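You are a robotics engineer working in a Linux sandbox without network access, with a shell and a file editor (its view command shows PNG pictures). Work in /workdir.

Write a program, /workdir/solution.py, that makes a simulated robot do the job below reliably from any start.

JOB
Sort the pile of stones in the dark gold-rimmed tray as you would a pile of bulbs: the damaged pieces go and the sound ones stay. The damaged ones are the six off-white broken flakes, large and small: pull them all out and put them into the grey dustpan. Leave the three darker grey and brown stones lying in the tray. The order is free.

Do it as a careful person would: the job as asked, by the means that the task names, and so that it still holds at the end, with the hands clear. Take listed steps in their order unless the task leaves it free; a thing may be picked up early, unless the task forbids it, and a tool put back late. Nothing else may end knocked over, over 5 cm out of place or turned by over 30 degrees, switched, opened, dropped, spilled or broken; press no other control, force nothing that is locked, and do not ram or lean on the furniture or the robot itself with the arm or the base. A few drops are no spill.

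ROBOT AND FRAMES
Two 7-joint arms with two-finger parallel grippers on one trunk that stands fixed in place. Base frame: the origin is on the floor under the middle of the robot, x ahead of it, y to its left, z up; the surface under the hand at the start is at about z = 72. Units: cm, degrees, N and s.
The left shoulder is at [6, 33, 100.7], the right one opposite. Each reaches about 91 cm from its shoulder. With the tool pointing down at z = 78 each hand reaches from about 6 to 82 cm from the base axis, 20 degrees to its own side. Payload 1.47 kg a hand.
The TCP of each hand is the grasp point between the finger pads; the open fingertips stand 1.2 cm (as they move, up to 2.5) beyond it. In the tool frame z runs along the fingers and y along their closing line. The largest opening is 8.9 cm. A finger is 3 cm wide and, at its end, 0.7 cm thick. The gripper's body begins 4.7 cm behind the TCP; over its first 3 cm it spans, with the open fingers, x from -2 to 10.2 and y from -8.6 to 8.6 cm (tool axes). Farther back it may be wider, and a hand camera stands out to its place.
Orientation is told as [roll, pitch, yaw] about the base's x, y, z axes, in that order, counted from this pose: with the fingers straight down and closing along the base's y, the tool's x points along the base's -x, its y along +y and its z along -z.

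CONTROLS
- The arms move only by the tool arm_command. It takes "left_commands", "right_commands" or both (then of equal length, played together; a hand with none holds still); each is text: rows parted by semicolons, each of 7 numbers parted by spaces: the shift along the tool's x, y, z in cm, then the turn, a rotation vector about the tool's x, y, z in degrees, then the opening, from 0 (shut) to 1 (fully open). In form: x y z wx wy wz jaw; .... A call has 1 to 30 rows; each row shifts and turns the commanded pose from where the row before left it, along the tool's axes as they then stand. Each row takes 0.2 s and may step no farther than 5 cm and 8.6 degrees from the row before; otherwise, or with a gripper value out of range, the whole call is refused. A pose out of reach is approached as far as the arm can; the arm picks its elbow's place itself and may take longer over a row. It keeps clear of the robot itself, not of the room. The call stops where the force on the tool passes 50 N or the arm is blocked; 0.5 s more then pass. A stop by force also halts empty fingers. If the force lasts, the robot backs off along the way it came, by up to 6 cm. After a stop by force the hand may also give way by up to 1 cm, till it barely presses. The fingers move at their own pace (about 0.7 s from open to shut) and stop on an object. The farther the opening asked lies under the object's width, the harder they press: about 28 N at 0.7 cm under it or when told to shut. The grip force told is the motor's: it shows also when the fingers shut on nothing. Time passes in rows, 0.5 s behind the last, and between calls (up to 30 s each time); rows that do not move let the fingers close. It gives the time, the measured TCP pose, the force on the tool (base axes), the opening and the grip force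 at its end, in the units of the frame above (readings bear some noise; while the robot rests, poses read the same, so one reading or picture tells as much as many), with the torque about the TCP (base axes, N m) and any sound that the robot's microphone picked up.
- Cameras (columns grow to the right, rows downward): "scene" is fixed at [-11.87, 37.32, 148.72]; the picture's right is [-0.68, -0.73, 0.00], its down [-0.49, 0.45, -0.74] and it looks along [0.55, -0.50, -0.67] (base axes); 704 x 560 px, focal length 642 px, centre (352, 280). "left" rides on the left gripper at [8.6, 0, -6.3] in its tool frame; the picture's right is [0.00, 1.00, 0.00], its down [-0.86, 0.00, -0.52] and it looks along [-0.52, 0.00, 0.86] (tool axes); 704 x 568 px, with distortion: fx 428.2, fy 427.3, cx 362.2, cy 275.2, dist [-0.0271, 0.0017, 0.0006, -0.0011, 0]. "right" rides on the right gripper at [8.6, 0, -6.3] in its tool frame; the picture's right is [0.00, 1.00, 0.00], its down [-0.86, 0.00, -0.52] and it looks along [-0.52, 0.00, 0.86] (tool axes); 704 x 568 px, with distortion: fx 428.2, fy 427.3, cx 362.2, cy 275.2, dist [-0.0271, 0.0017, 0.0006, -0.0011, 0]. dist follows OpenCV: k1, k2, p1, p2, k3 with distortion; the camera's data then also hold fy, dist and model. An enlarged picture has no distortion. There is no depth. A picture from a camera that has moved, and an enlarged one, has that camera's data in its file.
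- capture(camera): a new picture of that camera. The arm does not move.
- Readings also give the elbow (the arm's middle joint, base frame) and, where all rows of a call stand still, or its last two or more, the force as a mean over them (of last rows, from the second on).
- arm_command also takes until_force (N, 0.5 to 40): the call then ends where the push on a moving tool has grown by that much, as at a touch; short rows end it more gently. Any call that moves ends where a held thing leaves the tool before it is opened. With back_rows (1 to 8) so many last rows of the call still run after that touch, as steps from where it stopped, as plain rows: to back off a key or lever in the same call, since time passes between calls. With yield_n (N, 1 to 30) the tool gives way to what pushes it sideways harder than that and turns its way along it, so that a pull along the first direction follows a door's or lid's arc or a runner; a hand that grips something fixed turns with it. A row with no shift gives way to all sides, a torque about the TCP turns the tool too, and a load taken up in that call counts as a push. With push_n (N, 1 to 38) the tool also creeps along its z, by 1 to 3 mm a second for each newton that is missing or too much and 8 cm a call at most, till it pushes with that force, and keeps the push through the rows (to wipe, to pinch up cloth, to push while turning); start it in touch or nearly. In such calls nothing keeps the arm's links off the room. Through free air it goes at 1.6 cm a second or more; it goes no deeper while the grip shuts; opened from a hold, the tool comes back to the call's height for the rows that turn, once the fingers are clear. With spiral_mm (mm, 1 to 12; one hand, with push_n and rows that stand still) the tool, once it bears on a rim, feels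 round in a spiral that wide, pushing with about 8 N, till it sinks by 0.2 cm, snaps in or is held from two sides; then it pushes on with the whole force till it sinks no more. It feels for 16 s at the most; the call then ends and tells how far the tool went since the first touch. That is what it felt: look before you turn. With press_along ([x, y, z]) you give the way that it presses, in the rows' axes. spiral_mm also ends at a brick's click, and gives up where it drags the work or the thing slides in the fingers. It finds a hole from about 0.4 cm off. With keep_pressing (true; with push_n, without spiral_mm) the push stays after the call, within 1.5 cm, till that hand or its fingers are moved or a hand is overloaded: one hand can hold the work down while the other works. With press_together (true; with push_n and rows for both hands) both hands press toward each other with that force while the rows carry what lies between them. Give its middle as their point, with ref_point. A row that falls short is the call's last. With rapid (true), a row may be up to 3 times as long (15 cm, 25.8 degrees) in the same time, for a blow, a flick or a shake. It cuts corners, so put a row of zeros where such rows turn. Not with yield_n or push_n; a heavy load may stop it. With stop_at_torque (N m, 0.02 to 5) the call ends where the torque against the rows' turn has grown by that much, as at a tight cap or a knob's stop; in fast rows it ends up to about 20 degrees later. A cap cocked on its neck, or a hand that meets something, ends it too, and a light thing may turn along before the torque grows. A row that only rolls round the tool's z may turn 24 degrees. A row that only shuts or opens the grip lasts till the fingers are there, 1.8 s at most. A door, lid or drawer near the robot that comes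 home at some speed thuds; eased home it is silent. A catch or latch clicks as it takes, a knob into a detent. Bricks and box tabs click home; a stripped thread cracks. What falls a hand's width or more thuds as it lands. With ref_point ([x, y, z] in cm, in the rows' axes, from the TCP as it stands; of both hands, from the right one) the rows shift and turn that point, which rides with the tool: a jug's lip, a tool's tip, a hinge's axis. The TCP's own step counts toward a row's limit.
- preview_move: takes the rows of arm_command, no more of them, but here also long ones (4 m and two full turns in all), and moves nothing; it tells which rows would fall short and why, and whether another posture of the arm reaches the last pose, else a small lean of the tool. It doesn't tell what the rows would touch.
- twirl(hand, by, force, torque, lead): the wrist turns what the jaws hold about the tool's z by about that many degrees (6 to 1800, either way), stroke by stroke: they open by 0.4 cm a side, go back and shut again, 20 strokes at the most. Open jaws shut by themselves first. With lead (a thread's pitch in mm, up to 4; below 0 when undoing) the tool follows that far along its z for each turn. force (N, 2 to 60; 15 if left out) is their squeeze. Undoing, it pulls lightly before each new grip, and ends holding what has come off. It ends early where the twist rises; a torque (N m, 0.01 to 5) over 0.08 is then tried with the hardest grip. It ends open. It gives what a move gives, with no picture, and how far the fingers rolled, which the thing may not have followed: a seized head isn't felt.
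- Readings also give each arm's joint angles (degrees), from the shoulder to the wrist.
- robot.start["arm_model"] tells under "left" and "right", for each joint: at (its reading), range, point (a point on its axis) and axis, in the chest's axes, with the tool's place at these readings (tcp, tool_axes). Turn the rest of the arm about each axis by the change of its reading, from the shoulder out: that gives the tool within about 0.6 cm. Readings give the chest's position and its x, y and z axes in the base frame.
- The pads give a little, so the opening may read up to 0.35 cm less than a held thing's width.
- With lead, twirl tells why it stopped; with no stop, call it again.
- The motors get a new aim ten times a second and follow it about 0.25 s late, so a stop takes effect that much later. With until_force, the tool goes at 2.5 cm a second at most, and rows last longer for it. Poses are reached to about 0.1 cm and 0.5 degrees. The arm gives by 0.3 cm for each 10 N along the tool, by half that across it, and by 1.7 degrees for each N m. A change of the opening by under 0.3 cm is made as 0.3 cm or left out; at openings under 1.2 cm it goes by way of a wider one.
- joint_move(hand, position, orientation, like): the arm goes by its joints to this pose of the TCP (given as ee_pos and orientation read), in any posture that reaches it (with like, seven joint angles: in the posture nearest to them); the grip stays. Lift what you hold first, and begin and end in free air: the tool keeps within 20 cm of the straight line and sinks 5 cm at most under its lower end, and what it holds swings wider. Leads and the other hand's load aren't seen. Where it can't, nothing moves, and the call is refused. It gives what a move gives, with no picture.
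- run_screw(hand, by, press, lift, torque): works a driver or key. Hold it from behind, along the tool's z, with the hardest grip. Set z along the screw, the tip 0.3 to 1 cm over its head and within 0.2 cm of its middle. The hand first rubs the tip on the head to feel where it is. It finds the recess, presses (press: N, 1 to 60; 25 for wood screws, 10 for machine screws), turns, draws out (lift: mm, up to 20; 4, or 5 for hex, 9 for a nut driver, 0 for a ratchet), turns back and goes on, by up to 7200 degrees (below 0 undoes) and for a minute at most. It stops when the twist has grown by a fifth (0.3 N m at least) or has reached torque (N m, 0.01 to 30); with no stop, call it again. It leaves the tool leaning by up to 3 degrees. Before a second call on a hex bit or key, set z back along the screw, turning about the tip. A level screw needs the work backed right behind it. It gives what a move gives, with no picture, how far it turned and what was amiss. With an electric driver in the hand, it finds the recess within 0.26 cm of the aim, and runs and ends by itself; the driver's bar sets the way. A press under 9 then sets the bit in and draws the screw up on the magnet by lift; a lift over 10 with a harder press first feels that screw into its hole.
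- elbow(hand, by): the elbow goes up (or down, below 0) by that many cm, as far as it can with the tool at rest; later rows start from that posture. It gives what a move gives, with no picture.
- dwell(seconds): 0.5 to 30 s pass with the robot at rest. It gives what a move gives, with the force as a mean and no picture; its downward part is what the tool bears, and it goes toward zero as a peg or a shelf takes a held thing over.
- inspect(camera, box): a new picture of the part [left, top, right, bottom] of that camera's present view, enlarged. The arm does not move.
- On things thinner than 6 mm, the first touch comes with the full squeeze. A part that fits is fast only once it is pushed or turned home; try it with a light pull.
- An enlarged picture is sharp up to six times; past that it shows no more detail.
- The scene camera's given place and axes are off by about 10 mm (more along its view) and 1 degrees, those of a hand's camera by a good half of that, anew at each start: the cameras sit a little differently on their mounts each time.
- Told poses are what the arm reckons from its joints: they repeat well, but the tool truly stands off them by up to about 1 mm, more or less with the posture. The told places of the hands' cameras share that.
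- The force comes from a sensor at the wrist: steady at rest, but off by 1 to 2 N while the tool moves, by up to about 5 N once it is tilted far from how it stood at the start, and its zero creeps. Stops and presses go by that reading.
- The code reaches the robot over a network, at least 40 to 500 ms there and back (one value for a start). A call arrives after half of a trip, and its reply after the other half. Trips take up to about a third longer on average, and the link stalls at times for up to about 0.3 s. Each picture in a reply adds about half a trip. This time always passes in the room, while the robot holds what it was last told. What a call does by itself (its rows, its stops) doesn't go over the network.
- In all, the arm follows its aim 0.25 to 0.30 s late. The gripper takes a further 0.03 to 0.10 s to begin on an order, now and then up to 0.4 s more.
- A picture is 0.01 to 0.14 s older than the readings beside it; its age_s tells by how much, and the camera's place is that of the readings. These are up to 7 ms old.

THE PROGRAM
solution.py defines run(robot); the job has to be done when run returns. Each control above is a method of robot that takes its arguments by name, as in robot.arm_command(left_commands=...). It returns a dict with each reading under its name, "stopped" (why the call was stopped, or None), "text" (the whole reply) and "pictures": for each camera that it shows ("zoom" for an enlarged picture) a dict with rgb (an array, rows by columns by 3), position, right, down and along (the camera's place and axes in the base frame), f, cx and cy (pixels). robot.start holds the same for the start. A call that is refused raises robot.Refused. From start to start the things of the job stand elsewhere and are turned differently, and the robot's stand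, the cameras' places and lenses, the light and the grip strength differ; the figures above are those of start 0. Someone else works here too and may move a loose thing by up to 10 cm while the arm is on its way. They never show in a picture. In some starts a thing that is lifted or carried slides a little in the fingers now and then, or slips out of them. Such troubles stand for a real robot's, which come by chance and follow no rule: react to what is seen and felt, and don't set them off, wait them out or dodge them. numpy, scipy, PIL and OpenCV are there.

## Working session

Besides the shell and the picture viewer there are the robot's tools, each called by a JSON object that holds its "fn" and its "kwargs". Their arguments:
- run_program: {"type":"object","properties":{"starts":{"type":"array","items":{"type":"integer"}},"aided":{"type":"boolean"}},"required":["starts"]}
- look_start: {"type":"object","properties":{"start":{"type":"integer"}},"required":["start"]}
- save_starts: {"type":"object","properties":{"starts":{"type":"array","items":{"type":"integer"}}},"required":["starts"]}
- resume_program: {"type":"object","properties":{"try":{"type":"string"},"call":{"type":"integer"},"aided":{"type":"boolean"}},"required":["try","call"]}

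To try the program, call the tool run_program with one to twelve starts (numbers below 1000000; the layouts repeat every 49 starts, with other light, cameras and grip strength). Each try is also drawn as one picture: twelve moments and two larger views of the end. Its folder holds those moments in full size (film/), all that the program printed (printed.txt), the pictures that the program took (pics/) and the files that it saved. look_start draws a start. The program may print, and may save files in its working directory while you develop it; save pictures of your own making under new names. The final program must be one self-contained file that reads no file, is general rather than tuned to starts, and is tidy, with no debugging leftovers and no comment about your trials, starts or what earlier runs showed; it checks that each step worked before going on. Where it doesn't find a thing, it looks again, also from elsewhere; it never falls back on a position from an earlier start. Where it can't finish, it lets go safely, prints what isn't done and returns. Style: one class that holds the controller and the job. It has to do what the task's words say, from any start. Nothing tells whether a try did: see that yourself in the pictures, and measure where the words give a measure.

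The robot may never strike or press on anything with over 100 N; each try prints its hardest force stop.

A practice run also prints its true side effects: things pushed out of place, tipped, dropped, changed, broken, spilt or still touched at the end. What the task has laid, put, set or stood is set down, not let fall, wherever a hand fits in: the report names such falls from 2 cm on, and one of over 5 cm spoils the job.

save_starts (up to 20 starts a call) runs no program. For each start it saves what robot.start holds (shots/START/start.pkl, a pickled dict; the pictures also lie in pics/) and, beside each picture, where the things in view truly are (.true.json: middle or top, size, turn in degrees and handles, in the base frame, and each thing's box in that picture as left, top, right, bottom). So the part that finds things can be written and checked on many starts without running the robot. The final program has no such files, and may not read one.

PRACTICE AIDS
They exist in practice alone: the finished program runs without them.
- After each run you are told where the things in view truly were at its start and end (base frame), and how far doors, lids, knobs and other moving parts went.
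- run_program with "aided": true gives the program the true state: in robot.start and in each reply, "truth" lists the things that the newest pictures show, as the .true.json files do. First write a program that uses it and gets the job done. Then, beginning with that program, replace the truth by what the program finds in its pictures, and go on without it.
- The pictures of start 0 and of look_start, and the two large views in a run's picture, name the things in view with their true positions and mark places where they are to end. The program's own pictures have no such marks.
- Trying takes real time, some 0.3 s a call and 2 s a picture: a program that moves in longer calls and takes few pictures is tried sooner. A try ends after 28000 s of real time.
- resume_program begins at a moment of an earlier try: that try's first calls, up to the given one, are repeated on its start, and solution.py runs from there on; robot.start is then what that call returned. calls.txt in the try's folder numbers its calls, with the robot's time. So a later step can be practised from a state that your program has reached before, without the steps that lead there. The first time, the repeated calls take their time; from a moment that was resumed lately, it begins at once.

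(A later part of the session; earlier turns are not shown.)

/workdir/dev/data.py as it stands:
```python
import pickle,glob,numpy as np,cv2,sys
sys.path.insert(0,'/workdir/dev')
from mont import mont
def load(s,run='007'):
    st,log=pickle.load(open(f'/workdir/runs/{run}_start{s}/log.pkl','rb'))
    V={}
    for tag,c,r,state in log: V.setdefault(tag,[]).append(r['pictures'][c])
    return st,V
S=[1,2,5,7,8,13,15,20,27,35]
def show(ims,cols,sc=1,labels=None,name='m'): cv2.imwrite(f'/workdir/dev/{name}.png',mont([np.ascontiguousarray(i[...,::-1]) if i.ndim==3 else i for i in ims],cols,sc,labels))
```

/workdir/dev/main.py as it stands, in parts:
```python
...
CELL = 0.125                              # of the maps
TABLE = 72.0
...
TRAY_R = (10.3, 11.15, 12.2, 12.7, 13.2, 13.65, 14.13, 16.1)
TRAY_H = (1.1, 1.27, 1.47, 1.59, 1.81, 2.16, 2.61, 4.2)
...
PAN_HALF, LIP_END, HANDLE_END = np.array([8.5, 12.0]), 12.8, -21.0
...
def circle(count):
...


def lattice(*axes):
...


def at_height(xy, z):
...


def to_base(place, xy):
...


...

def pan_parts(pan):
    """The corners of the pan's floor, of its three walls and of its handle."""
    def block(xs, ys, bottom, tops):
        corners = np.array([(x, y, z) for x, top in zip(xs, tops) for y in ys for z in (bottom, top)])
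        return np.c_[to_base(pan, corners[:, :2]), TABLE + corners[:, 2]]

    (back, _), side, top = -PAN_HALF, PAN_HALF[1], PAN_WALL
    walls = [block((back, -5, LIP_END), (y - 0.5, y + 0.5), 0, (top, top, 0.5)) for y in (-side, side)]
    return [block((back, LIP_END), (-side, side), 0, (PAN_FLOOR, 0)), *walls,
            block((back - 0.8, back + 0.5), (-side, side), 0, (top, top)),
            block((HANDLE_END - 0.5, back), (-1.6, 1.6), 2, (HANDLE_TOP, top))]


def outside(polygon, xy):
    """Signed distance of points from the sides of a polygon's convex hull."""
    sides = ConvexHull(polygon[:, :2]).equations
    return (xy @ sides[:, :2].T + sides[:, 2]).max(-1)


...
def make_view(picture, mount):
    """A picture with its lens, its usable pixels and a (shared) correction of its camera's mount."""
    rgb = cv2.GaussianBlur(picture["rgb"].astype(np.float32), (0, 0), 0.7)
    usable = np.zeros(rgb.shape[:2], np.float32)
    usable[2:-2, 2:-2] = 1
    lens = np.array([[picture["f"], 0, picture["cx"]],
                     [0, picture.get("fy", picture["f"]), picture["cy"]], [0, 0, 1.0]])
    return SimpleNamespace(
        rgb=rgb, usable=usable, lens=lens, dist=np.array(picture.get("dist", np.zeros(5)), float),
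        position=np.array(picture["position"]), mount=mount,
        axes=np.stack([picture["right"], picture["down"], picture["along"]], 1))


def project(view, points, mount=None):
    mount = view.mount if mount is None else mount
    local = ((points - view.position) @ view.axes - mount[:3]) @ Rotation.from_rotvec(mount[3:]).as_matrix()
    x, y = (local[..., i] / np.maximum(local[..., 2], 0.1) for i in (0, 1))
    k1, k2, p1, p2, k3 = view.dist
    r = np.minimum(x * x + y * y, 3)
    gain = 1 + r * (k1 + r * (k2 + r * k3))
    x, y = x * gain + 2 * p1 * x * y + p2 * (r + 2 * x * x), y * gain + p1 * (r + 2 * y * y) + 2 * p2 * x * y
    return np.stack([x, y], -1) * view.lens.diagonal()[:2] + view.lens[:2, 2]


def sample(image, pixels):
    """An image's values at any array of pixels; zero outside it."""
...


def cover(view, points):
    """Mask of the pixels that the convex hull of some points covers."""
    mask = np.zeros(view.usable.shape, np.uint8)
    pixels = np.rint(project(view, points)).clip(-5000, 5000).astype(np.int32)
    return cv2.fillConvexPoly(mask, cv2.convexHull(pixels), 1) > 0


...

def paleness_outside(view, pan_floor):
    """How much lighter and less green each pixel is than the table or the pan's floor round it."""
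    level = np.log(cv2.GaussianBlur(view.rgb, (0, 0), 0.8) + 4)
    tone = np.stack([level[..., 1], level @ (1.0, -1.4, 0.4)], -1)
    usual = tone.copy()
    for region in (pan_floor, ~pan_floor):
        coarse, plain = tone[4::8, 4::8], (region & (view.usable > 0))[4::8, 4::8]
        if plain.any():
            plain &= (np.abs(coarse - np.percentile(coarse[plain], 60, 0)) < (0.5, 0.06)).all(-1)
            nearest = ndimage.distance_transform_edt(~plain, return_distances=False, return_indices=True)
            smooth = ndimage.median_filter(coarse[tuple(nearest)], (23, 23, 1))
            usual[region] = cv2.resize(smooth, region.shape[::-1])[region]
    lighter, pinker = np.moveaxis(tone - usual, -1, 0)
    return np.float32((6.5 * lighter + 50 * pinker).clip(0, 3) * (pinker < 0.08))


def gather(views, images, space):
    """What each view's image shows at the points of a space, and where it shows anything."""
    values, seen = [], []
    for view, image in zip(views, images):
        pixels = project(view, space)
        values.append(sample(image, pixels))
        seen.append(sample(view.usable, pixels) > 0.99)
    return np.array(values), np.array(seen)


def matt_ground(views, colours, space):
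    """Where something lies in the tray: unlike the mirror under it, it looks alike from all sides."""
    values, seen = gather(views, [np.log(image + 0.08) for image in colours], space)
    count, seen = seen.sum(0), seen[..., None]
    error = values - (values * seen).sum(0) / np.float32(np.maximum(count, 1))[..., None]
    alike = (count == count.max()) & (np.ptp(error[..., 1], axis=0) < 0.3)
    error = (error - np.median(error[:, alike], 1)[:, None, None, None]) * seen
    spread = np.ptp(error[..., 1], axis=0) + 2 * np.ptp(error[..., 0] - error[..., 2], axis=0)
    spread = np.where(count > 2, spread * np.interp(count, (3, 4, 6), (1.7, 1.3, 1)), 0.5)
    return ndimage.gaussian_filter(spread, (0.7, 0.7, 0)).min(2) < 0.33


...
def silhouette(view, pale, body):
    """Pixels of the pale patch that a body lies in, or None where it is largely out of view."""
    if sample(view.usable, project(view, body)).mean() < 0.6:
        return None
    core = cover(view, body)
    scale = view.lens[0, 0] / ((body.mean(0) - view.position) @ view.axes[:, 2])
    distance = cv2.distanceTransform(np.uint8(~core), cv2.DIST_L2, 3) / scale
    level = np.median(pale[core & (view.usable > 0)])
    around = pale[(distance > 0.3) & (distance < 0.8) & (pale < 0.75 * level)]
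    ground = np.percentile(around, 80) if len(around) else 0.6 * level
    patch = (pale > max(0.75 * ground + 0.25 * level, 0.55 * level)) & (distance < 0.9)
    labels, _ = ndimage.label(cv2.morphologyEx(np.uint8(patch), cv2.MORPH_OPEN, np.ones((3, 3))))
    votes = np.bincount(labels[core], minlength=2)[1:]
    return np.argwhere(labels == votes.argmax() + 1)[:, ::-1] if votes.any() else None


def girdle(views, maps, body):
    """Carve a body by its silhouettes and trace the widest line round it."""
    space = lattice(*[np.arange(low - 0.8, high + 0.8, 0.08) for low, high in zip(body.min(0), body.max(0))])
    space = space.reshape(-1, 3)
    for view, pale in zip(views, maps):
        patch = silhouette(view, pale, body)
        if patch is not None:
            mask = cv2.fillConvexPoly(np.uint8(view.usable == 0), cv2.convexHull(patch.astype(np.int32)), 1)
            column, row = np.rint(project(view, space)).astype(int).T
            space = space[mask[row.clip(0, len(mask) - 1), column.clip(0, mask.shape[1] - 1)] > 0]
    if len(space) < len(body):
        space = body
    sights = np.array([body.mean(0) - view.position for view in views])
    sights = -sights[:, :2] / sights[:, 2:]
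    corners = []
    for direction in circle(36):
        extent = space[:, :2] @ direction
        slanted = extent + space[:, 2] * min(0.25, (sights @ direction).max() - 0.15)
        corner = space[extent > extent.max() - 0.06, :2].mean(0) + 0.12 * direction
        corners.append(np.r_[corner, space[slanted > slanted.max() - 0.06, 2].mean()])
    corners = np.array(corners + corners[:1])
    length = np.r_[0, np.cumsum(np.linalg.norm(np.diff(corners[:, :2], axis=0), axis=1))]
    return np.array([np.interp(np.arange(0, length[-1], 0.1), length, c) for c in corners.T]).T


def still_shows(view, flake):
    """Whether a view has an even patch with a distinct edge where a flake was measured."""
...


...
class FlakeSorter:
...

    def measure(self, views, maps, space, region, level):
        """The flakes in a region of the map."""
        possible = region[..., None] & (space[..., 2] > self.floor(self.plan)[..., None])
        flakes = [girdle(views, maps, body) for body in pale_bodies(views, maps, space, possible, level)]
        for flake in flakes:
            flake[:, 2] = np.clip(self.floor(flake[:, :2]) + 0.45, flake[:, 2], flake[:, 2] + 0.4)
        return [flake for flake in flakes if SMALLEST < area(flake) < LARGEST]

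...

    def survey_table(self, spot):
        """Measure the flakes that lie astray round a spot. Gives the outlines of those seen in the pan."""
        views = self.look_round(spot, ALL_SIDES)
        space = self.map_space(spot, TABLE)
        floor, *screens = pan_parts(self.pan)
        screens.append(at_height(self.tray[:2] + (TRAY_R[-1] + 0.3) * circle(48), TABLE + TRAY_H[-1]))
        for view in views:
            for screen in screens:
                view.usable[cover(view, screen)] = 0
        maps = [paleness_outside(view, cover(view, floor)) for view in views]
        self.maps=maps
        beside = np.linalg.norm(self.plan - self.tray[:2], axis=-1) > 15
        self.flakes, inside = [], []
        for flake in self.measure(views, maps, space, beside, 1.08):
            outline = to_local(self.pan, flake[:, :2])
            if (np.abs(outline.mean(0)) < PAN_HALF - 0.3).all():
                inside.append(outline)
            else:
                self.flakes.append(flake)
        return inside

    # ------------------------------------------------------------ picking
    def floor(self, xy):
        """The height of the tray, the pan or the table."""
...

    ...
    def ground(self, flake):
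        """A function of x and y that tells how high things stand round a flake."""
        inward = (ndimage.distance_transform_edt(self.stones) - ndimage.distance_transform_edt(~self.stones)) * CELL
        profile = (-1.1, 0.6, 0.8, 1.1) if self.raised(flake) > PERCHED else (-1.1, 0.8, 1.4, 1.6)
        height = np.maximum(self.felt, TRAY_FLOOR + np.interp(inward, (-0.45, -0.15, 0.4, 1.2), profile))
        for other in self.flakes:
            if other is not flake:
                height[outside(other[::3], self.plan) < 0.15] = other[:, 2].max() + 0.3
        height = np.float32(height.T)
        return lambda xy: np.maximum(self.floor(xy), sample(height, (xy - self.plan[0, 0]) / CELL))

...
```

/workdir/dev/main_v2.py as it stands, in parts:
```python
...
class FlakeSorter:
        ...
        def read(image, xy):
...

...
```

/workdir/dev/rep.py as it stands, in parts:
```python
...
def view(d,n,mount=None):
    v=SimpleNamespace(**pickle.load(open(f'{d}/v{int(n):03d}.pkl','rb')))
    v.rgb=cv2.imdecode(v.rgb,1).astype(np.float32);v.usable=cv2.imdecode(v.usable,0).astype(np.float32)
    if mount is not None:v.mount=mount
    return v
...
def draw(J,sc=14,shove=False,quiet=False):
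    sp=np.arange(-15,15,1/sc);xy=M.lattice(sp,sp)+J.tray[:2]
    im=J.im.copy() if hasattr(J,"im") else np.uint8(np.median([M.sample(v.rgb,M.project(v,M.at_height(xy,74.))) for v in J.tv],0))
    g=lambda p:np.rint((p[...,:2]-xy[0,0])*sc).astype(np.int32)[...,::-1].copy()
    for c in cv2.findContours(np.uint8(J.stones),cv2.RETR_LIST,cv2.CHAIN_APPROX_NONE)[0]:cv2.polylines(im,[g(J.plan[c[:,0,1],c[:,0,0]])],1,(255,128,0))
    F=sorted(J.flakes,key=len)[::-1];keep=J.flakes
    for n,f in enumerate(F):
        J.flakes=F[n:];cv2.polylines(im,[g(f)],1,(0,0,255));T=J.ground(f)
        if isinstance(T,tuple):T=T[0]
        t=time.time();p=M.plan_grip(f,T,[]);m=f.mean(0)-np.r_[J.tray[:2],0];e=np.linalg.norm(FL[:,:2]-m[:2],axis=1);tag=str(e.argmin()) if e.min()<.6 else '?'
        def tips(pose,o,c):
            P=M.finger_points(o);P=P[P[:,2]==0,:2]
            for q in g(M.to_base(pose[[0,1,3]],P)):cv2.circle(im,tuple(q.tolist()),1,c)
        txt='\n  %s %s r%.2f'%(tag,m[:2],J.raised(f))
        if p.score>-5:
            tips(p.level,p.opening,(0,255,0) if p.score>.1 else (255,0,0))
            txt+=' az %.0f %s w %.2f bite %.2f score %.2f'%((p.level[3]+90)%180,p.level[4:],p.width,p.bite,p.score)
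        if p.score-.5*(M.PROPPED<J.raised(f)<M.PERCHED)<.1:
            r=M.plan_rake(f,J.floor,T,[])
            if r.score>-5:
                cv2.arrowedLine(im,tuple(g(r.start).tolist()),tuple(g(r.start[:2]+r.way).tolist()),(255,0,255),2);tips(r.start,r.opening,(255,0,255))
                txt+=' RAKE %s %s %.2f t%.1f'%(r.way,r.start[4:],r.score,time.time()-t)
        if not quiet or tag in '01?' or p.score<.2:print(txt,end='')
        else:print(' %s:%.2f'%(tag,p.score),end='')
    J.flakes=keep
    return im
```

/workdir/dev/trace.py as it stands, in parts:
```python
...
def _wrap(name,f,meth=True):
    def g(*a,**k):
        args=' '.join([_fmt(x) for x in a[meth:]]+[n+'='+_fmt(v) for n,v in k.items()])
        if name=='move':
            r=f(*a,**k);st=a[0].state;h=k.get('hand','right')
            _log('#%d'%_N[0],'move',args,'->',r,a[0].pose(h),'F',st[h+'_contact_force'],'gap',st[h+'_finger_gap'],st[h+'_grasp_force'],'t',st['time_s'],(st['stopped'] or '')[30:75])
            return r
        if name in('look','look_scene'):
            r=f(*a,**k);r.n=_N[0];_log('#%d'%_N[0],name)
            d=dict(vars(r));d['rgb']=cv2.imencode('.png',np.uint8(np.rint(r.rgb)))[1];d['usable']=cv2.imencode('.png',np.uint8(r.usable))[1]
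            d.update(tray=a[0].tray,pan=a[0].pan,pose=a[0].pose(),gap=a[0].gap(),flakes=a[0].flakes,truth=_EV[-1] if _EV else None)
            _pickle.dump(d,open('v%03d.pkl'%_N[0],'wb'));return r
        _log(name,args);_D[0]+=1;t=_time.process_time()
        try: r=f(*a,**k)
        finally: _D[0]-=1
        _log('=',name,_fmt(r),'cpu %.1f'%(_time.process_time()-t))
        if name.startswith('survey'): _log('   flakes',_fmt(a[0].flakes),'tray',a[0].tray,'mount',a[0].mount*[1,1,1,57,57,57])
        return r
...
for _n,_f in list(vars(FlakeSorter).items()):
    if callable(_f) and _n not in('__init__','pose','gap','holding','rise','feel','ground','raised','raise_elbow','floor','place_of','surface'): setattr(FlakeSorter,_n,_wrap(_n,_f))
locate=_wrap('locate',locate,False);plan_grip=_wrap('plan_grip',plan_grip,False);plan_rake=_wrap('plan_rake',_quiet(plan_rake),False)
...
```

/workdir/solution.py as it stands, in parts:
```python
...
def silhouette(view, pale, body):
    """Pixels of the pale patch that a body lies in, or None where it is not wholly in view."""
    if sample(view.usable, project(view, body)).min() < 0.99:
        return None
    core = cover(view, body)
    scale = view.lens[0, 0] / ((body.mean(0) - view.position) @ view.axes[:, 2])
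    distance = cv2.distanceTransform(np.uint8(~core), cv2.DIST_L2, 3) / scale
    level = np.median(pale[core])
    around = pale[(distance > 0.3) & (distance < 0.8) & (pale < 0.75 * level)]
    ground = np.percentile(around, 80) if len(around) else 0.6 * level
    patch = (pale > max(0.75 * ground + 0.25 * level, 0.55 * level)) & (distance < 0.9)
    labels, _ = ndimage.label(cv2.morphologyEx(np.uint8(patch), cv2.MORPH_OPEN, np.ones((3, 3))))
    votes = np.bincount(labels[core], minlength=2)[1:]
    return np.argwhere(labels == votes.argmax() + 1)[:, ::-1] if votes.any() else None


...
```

View /workdir/dev/m.png

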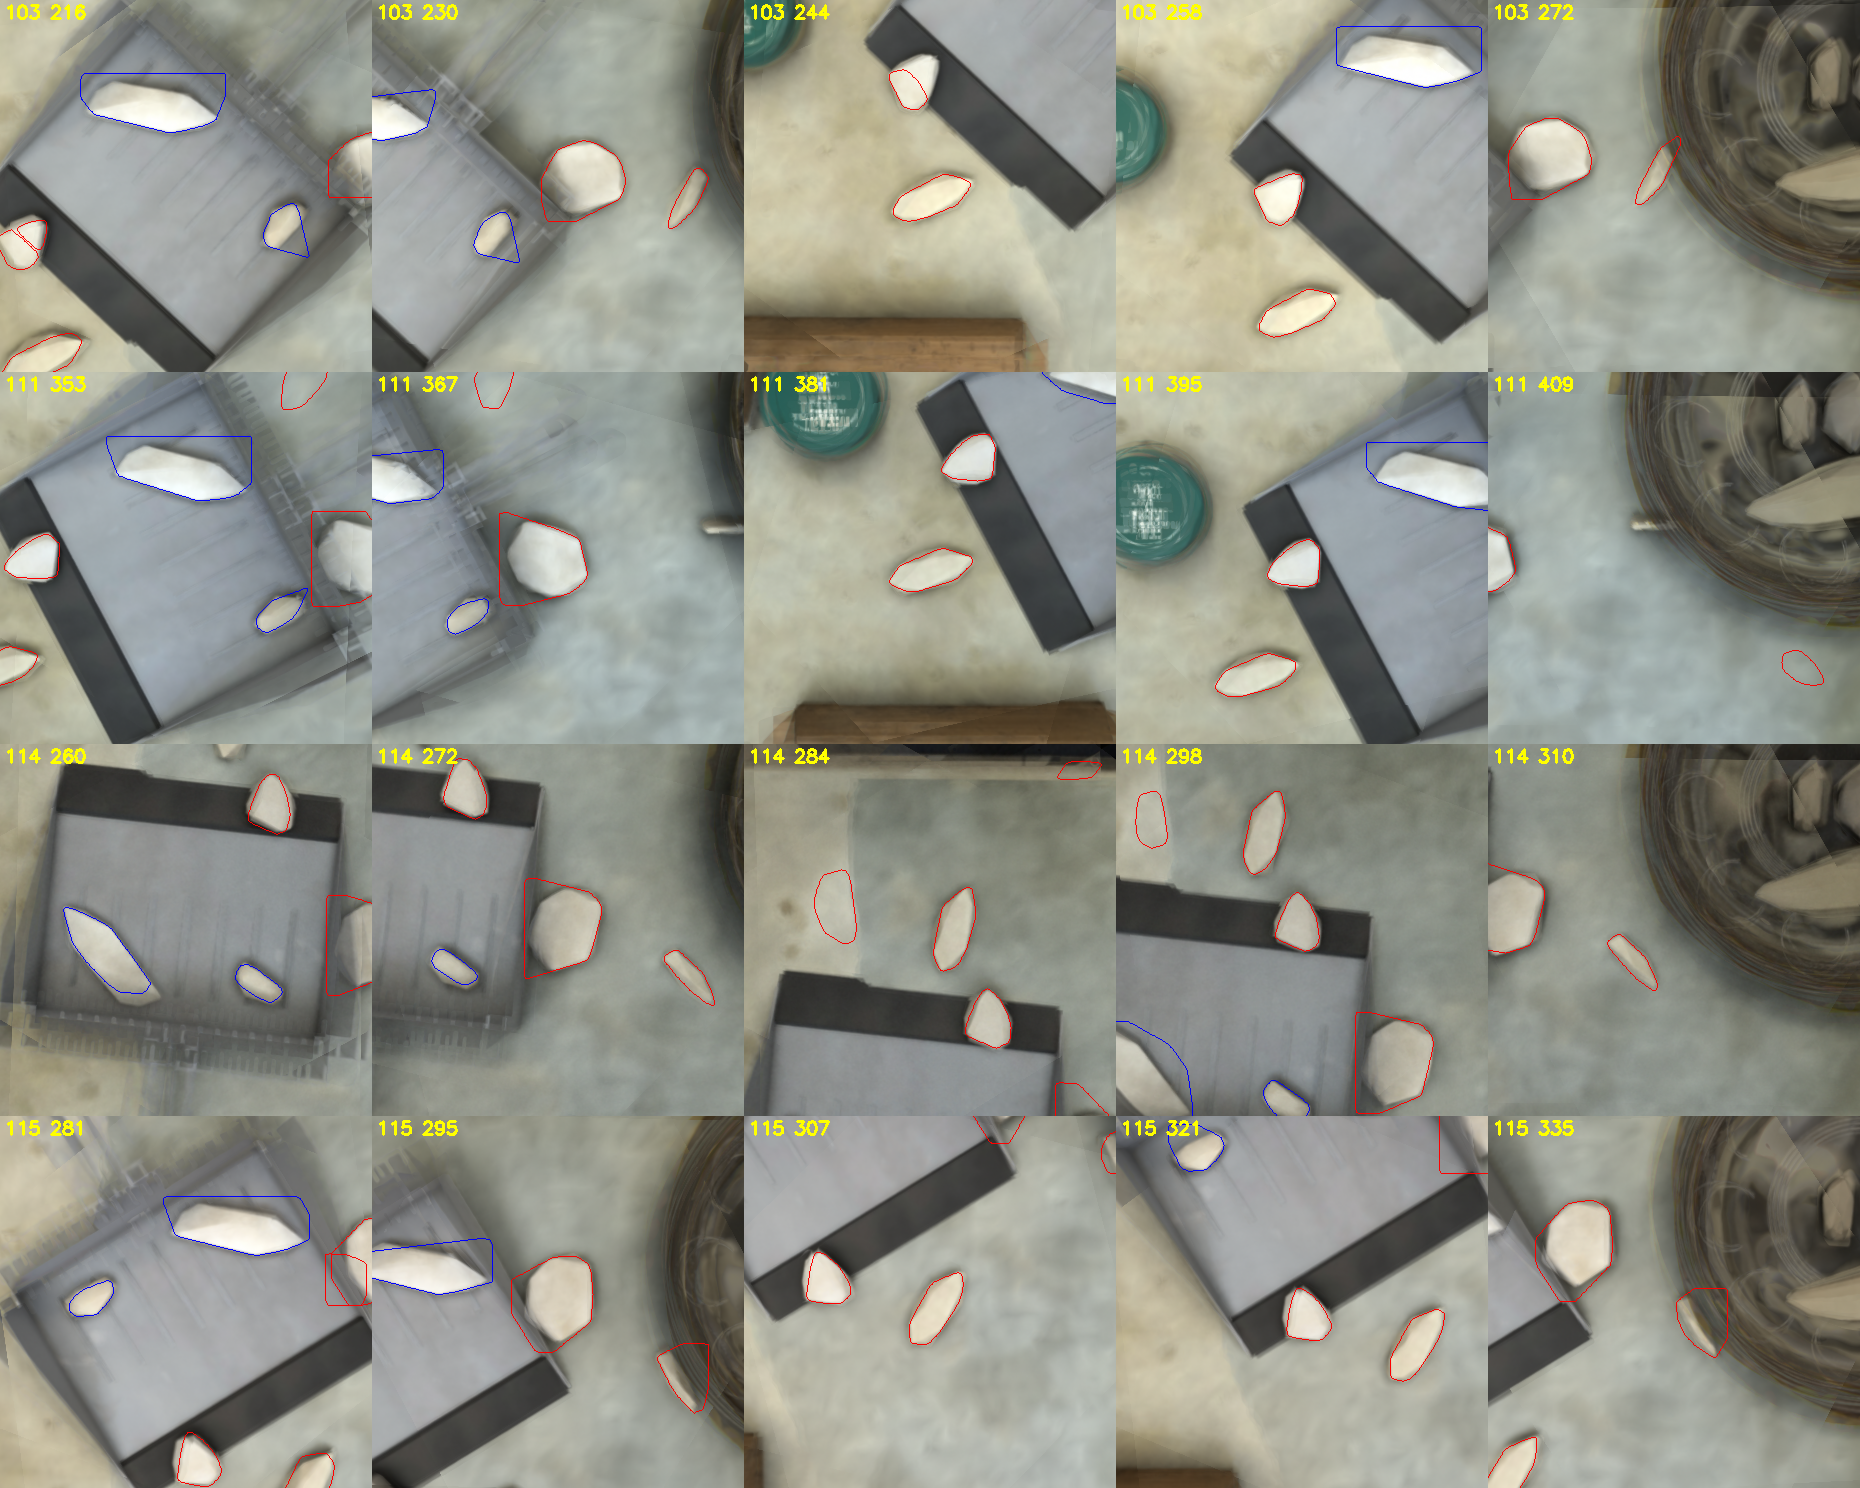

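```bash
cd /workdir/dev && grep -n "usable" main.py && python - <<'E'
s=open('main.py').read()
s=s.replace('''def cover(view, points):''','''def in_sight(view, points):
    """Whether points fall on usable pixels and are not behind a wall or a rim."""
    return (sample(view.usable, project(view, points)) > 0.99) & (points[..., 2] > view.shadow(points[..., :2]))


def cover(view, points):''')
s=s.replace('''position=np.array(picture["position"]), mount=mount,''','''position=np.array(picture["position"]), mount=mount, shadow=lambda xy: 0,''')
a=s.index('def gather');b=s.index('def matt_ground')
s=s[:a]+'''def gather(views, images, space):
    """What each view's image shows at the points of a space, and where it shows anything."""
    values = [sample(image, project(view, space)) for view, image in zip(views, images)]
    return np.array(values), np.array([in_sight(view, space) for view in views])


'''+s[b:]
s=s.replace("if sample(view.usable, project(view, body)).mean() < 0.6:\n        return None\n    core = cover(view, body)","seen = in_sight(view, body)\n    if seen.mean() < 0.6:\n        return None\n    core = cover(view, body[seen])").replace("pale[core & (view.usable > 0)]","pale[core]")
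a=s.index("    for view, pale in zip(views, maps):\n        patch");b=s.index("    if len(space) < len(body):")
s=s[:a]+'''    space = space[np.sum([in_sight(view, space) for view in views], 0) > 2]
    for view, pale in zip(views, maps):
        patch = silhouette(view, pale, body)
        if patch is not None:
            mask = cv2.fillConvexPoly(np.zeros_like(pale), cv2.convexHull(patch.astype(np.int32)), 1)
            space = space[(sample(mask, np.rint(project(view, space))) > 0) | ~in_sight(view, space)]
'''+s[b:]
a=s.index('def pan_parts');b=s.index('def outside(polygon')
s=s[:a]+s[b:]
a=s.index('        floor, *screens = pan_parts');b=s.index('        self.maps=maps')
s=s[:a]+'''        maps = [paleness_outside(view, *self.mark_shadows(view)) for view in views]
'''+s[b:]
s=s.replace('''    def survey_table(self''','''    def mark_shadows(self, view):
        """Note in a view what the tray and the pan hide. Gives its pixels of the table and of the pan."""
        way = np.linspace(0, 0.22, 16)[:, None, None]
        heights = self.floor(self.plan + way[..., None] * (view.position[:2] - self.plan))
        view.shadow = self.lookup(((heights - way * view.position[2]) / (1 - way)).max(0) - 0.5)
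        tray = cover(view, at_height(self.tray[:2] + (TRAY_R[-1] + 0.3) * circle(48), TABLE + TRAY_H[-1]))
        corners = to_base(self.pan, lattice((-PAN_HALF[0] - 0.4, -5, LIP_END - 0.1), (-PAN_HALF[1], PAN_HALF[1])))
        corners = corners.reshape(-1, 2)
        pan = cover(view, np.r_[at_height(corners, TABLE), np.c_[corners, self.floor(corners)]])
        return ~tray & ~pan, pan

    def survey_table(self''')
s=s.replace('''    def measure(self,''','''    def lookup(self, heights):
        """Heights on the map as a function of x and y."""
        image, corner = np.float32(heights.T), self.plan[0, 0]
        return lambda xy: sample(image, (xy - corner) / CELL)

    def measure(self,''')
s=s.replace('''        height = np.float32(height.T)
        return lambda xy: np.maximum(self.floor(xy), sample(height, (xy - self.plan[0, 0]) / CELL))''','''        things = self.lookup(height)
        return lambda xy: np.maximum(self.floor(xy), things(xy))''')
s=s.replace("def paleness_outside(view, pan_floor):","def paleness_outside(view, *regions):").replace("for region in (pan_floor, ~pan_floor):","for region in regions:").replace("than the table or the pan's floor round it","than is usual round it, within its region")
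open('main.py','w').write(s)
s=open('rep.py').read()
s=s.replace("    if mount is not None","    v.shadow=lambda xy:0\n    if mount is not None").replace("w %.2f bite %.2f score","w %.2f score").replace("p.width,p.bite,","p.width,")
open('rep.py','w').write(s)
s=open('trace.py').read()
s=s.replace("d=dict(vars(r));","d=dict(vars(r));d.pop('shadow',0);").replace("'place_of','surface'","'lookup','mark_shadows'")
open('trace.py','w').write(s)
E
python t20.py | sed 's/np.int64//g'
```

```text
148:    """A picture with its lens, its usable pixels and a (shared) correction of its camera's mount."""
150:    usable = np.zeros(rgb.shape[:2], np.float32)
151:    usable[2:-2, 2:-2] = 1
155:        rgb=rgb, usable=usable, lens=lens, dist=np.array(picture.get("dist", np.zeros(5)), float),
180:    mask = np.zeros(view.usable.shape, np.uint8)
225:        seen = np.array([sample(view.usable, p) for view, p in zip(views, pixels)])
286:    return view.rgb / np.median(sample(view.rgb, pixels)[sample(view.usable, pixels) > 0.99], 0)
303:        coarse, plain = tone[4::8, 4::8], (region & (view.usable > 0))[4::8, 4::8]
319:        seen.append(sample(view.usable, pixels) > 0.99)
381:    if sample(view.usable, project(view, body)).mean() < 0.6:
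386:    level = np.median(pale[core & (view.usable > 0)])
402:            mask = cv2.fillConvexPoly(np.uint8(view.usable == 0), cv2.convexHull(patch.astype(np.int32)), 1)
606:            view.usable[cover(view, pose[:3] + finger * (1, side, 1) @ tool_axes(pose).T)] = 0
681:                view.usable[cover(view, np.r_[flake + (0, 0, 0.25), flake - (0, 0, 0.6)])] = 0
692:                view.usable[cover(view, screen)] = 0
103 216 3.1s 2 [([55.8, -12.9, 74.1], 13.9, (2)), ([63.1, -41.9, 72.7], 7.3, (5)), ([72.1, -39.8, 72.8], 15.6, (4))]
103 230 2.7s 2 [([56.2, -11.8, 73.1], 27.5, (6)), ([58.1, -3.5, 72.5], 7.2, (4))]
103 244 1.9s 0 [([62.1, -40.9, 73.1], 6.6, (0))]
103 258 2.5s 1 [([62.2, -40.9, 73.2], 7.6, (2))]
103 272 2.4s 0 [([56.2, -11.7, 73.1], 25.3, (6)), ([58.1, -3.5, 72.7], 6.7, (4))]
111 353 3.3s 2 [([42.4, -26.1, 72.8], 9.7, (0)), ([56.4, -21.5, 73.3], 23.2, (3)), ([56.8, -48.3, 73.3], 12.6, (6)), ([65.7, -50.5, 73.2], 9.5, (4))]
111 367 2.6s 2 [([42.1, -26.0, 72.3], 9.2, (0)), ([56.7, -21.1, 73.4], 25.5, (6))]
111 381 2.1s 1 [([56.6, -47.9, 73.3], 10.2, (6))]
111 395 2.5s 1 [([56.8, -48.2, 73.3], 12.1, (6))]
111 409 2.0s 0 [([57.1, -19.9, 73.8], 14.0, (4)), ([66.1, 5.9, 72.5], 6.6, (0))]
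114 260 3.1s 2 [([43.1, -27.2, 73.5], 12.4, (6)), ([54.7, -19.5, 73.5], 19.6, (2))]
114 272 2.8s 1 [([43.0, -27.2, 73.5], 12.9, (5)), ([54.4, -18.8, 73.1], 29.3, (6)), ([58.6, -8.5, 72.5], 8.0, (6))]
114 284 2.2s 0 [([35.5, -30.2, 72.7], 16.4, (6)), ([43.2, -27.3, 73.5], 12.0, (6))]
114 298 3.4s 2 [([35.5, -30.1, 72.7], 16.0, (6)), ([34.4, -39.5, 73.0], 9.5, (0)), ([43.1, -27.3, 73.5], 12.0, (6)), ([54.6, -18.9, 73.0], 30.4, (4))]
114 310 2.4s 0 [([54.3, -18.7, 73.1], 28.3, (6)), ([58.4, -8.5, 72.5], 8.0, (6))]
115 281 3.0s 2 [([47.3, -11.4, 73.9], 16.1, (2)), ([64.3, -25.6, 73.4], 11.4, (6)), ([65.6, -16.2, 73.4], 11.6, (3))]
115 295 2.7s 1 [([47.4, -10.5, 73.1], 30.8, (6)), ([54.5, -0.7, 73.0], 6.2, (5)), ([63.0, -25.0, 74.4], 7.6, (0))]
115 307 2.4s 0 [([50.3, -10.6, 74.4], 3.2, (0)), ([53.7, -1.7, 73.2], 6.0, (2)), ([64.5, -25.7, 73.3], 11.3, (6)), ([66.8, -16.6, 72.8], 15.4, (6))]
115 321 2.6s 1 [([48.9, -11.8, 74.5], 16.5, (0)), ([64.4, -25.6, 73.4], 11.4, (6)), ([66.7, -16.5, 72.7], 15.4, (6))]
115 335 2.3s 0 [([47.4, -10.5, 73.0], 30.5, (6)), ([54.7, -0.8, 73.6], 7.9, (3)), ([66.4, -16.3, 72.9], 13.5, (5))]
```

View /workdir/dev/m.png

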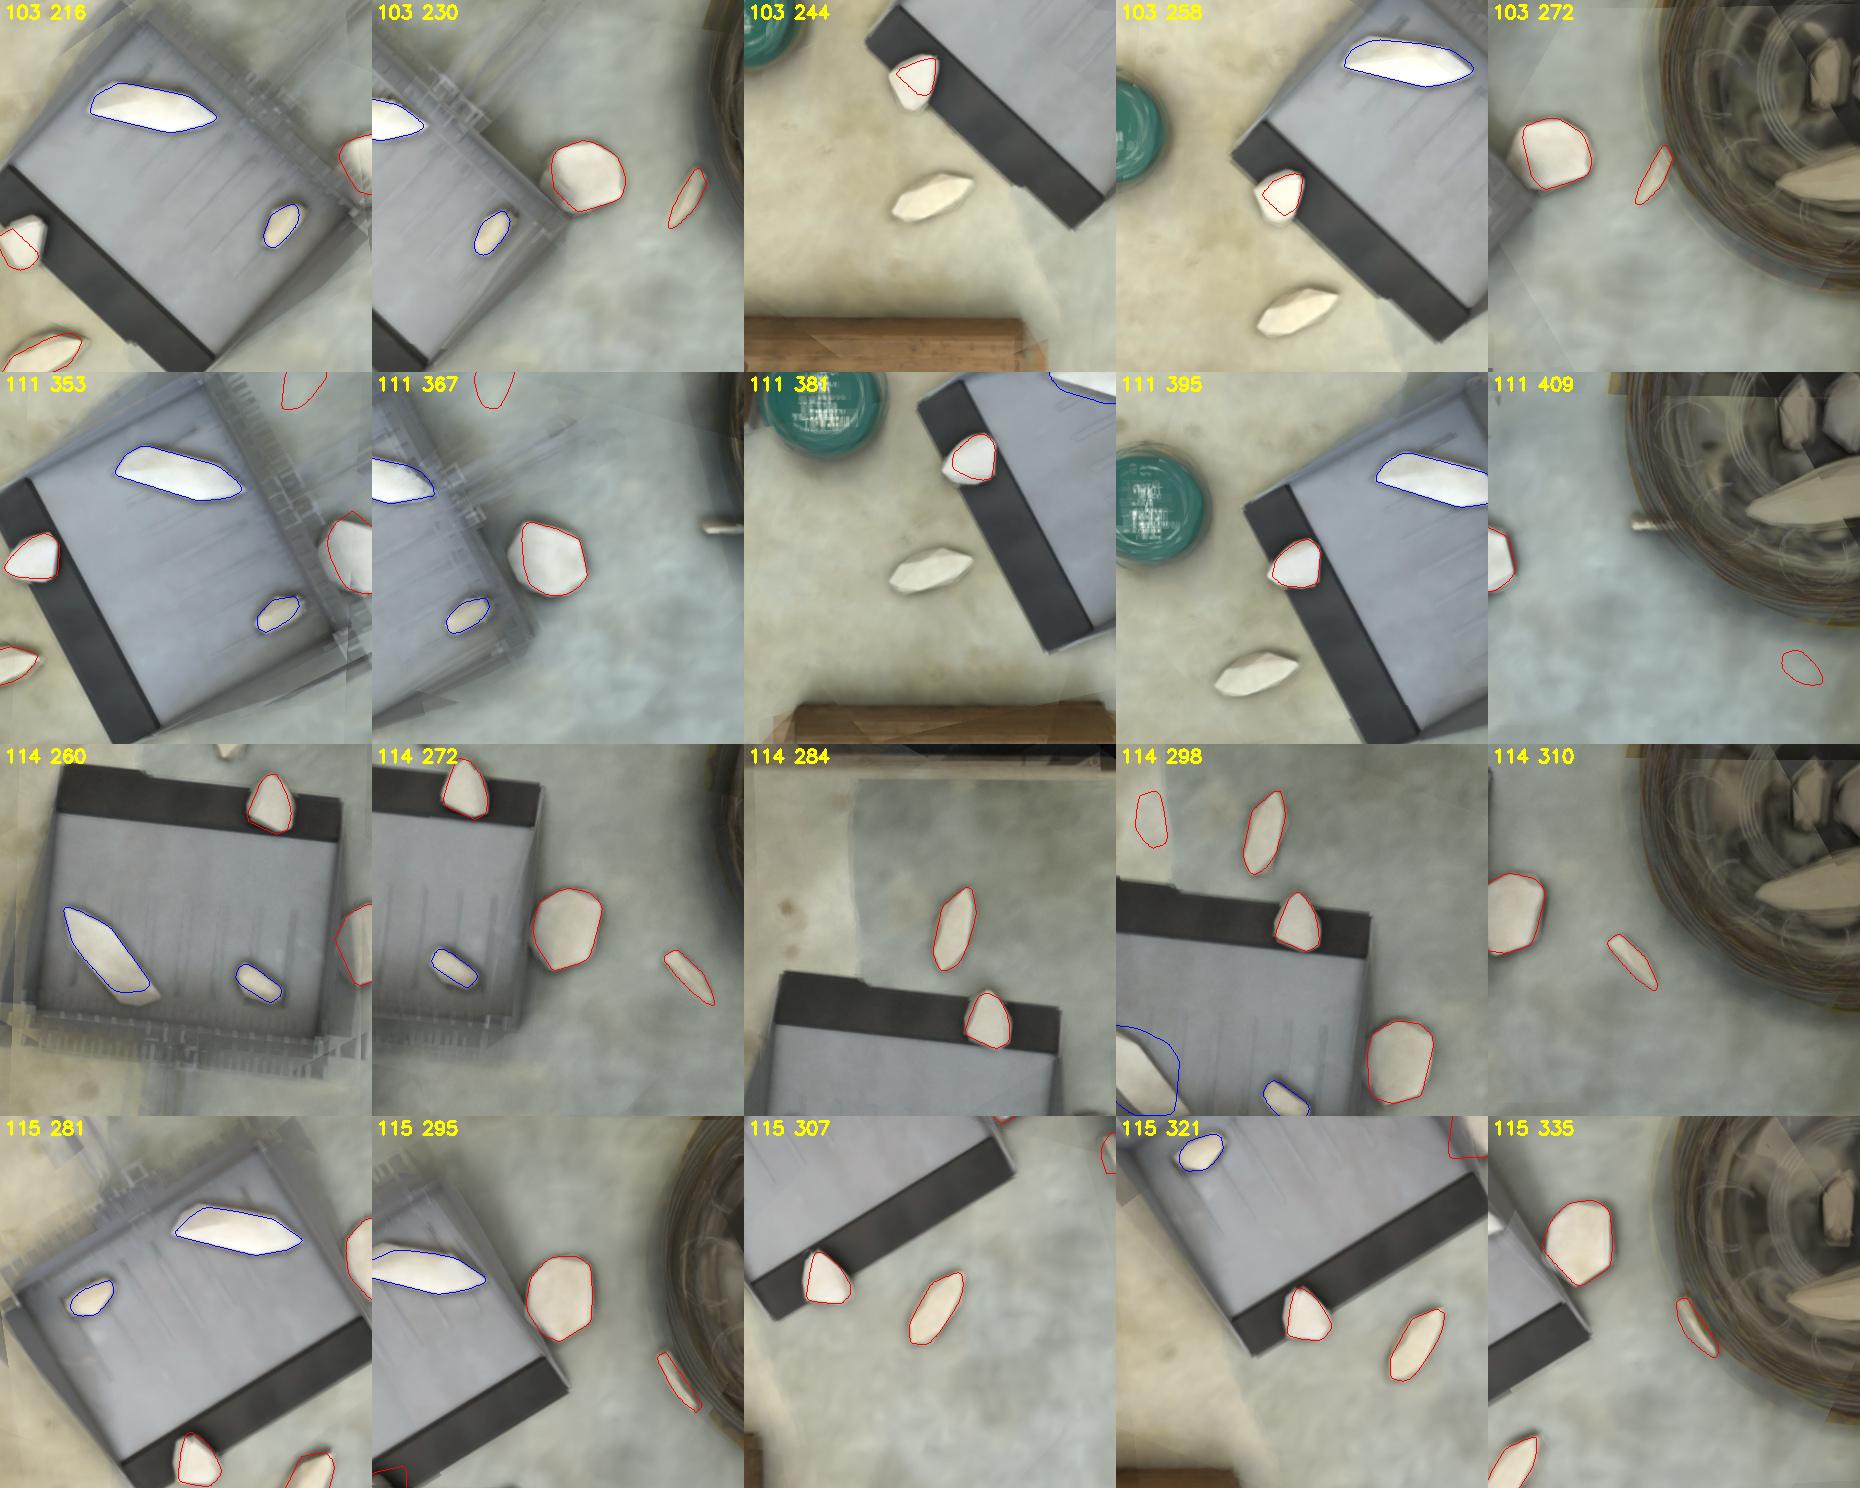

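```bash
cd /workdir/dev && python - <<'E'
s=open('main.py').read()
s=s.replace("np.maximum(local[..., 2], 0.1)","np.maximum(local[..., 2], 3.0)").replace(".clip(-5000, 5000)","")
s=s.replace('''            else:
                self.flakes.append(flake)
        return inside''','''            elif sum(still_shows(view, flake) for view in views) > 1:
                self.flakes.append(flake)
        return inside''')
open('main.py','w').write(s)
E
python t20.py | sed 's/np.int64//g'; cat mk.py t11.py
```

```text
103 216 3.3s 2 [([55.8, -12.9, 74.1], 13.9, (2)), ([63.1, -41.9, 72.7], 7.3, (5)), ([72.1, -39.8, 72.8], 15.6, (4))]
103 230 2.9s 2 [([56.2, -11.8, 73.1], 27.5, (6)), ([58.1, -3.5, 72.5], 7.2, (4))]
103 244 2.4s 0 [([62.6, -41.3, 73.2], 11.0, (6)), ([72.2, -39.8, 72.7], 15.2, (6))]
103 258 2.8s 1 [([62.6, -41.3, 73.2], 11.5, (6)), ([72.2, -39.9, 72.7], 15.3, (6))]
103 272 2.4s 0 [([56.2, -11.7, 73.1], 25.3, (6)), ([58.1, -3.5, 72.7], 6.7, (4))]
111 353 3.3s 2 [([56.4, -21.5, 73.3], 23.2, (3)), ([56.8, -48.3, 73.3], 12.6, (6)), ([65.7, -50.5, 73.2], 9.5, (4))]
111 367 2.6s 2 [([56.7, -21.1, 73.4], 25.5, (6))]
111 381 2.4s 1 [([56.6, -47.9, 73.3], 10.2, (6)), ([66.0, -51.7, 72.8], 15.2, (6))]
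111 395 2.8s 1 [([56.9, -48.3, 73.3], 12.7, (6)), ([66.0, -51.7, 72.8], 15.4, (6))]
111 409 2.1s 0 [([57.1, -19.9, 73.8], 14.0, (4))]
114 260 3.0s 2 [([43.1, -27.2, 73.5], 12.4, (6)), ([54.7, -19.5, 73.5], 19.6, (2))]
114 272 2.8s 1 [([43.0, -27.2, 73.5], 12.9, (5)), ([54.4, -18.8, 73.1], 29.3, (6)), ([58.6, -8.5, 72.5], 8.0, (6))]
114 284 2.6s 0 [([35.5, -30.2, 72.7], 16.1, (6)), ([43.1, -27.4, 73.4], 12.4, (6))]
114 298 3.7s 2 [([35.5, -30.1, 72.7], 16.0, (6)), ([43.1, -27.3, 73.5], 12.0, (6)), ([54.6, -18.9, 73.0], 30.4, (4))]
114 310 2.4s 0 [([54.3, -18.7, 73.1], 28.3, (6)), ([58.4, -8.5, 72.5], 8.0, (6))]
115 281 3.3s 2 [([47.3, -11.4, 73.9], 16.1, (2)), ([64.3, -25.6, 73.4], 11.4, (6)), ([65.6, -16.2, 73.4], 11.6, (3))]
115 295 3.1s 1 [([47.4, -10.5, 73.1], 30.8, (6)), ([54.5, -0.7, 73.0], 6.2, (5))]
115 307 2.7s 0 [([53.7, -1.7, 73.2], 6.0, (2)), ([64.5, -25.7, 73.3], 11.3, (6)), ([66.8, -16.6, 72.8], 15.4, (6))]
115 321 2.9s 1 [([64.4, -25.6, 73.4], 11.4, (6)), ([66.7, -16.5, 72.7], 15.4, (6))]
115 335 2.7s 0 [([47.4, -10.5, 73.0], 30.5, (6)), ([54.7, -0.8, 73.6], 7.9, (3)), ([66.4, -16.3, 72.9], 13.5, (5))]
from rep import *
import sys,os
JJ=pickle.load(open('JJ2.pkl','rb')) if os.path.exists('JJ2.pkl') and 'fresh' not in sys.argv else {}
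for a in sys.argv[1:]:
    if ':' not in a:continue
    p,ks=a.split(':')
    for d in dirs(p):
        for k in eval(ks+','):
            if k>=len(rounds(d)) or len(rounds(d)[k])<6:continue
            J=job(d,k);del J.find
            sp=np.arange(-15,15,1/14);xy=M.lattice(sp,sp)+J.tray[:2]
            J.im=np.uint8(np.median([M.sample(v.rgb,M.project(v,M.at_height(xy,74.))) for v in J.tv],0));del J.tv
            JJ[d.split('/')[-1]+':%d'%k]=vars(J)
pickle.dump(JJ,open('JJ2.pkl','wb'))
from rep import *
JJ=pickle.load(open('JJ2.pkl','rb'));ims=[];lab=[]
for k,v in JJ.items():
    if not re.search(sys.argv[1],k):continue
    J=M.FlakeSorter(SimpleNamespace(start=None));vars(J).update(v);print('\n'+k,end='');ims.append(draw(J,quiet=True));lab.append(k)
show(ims,4,1,lab)
```

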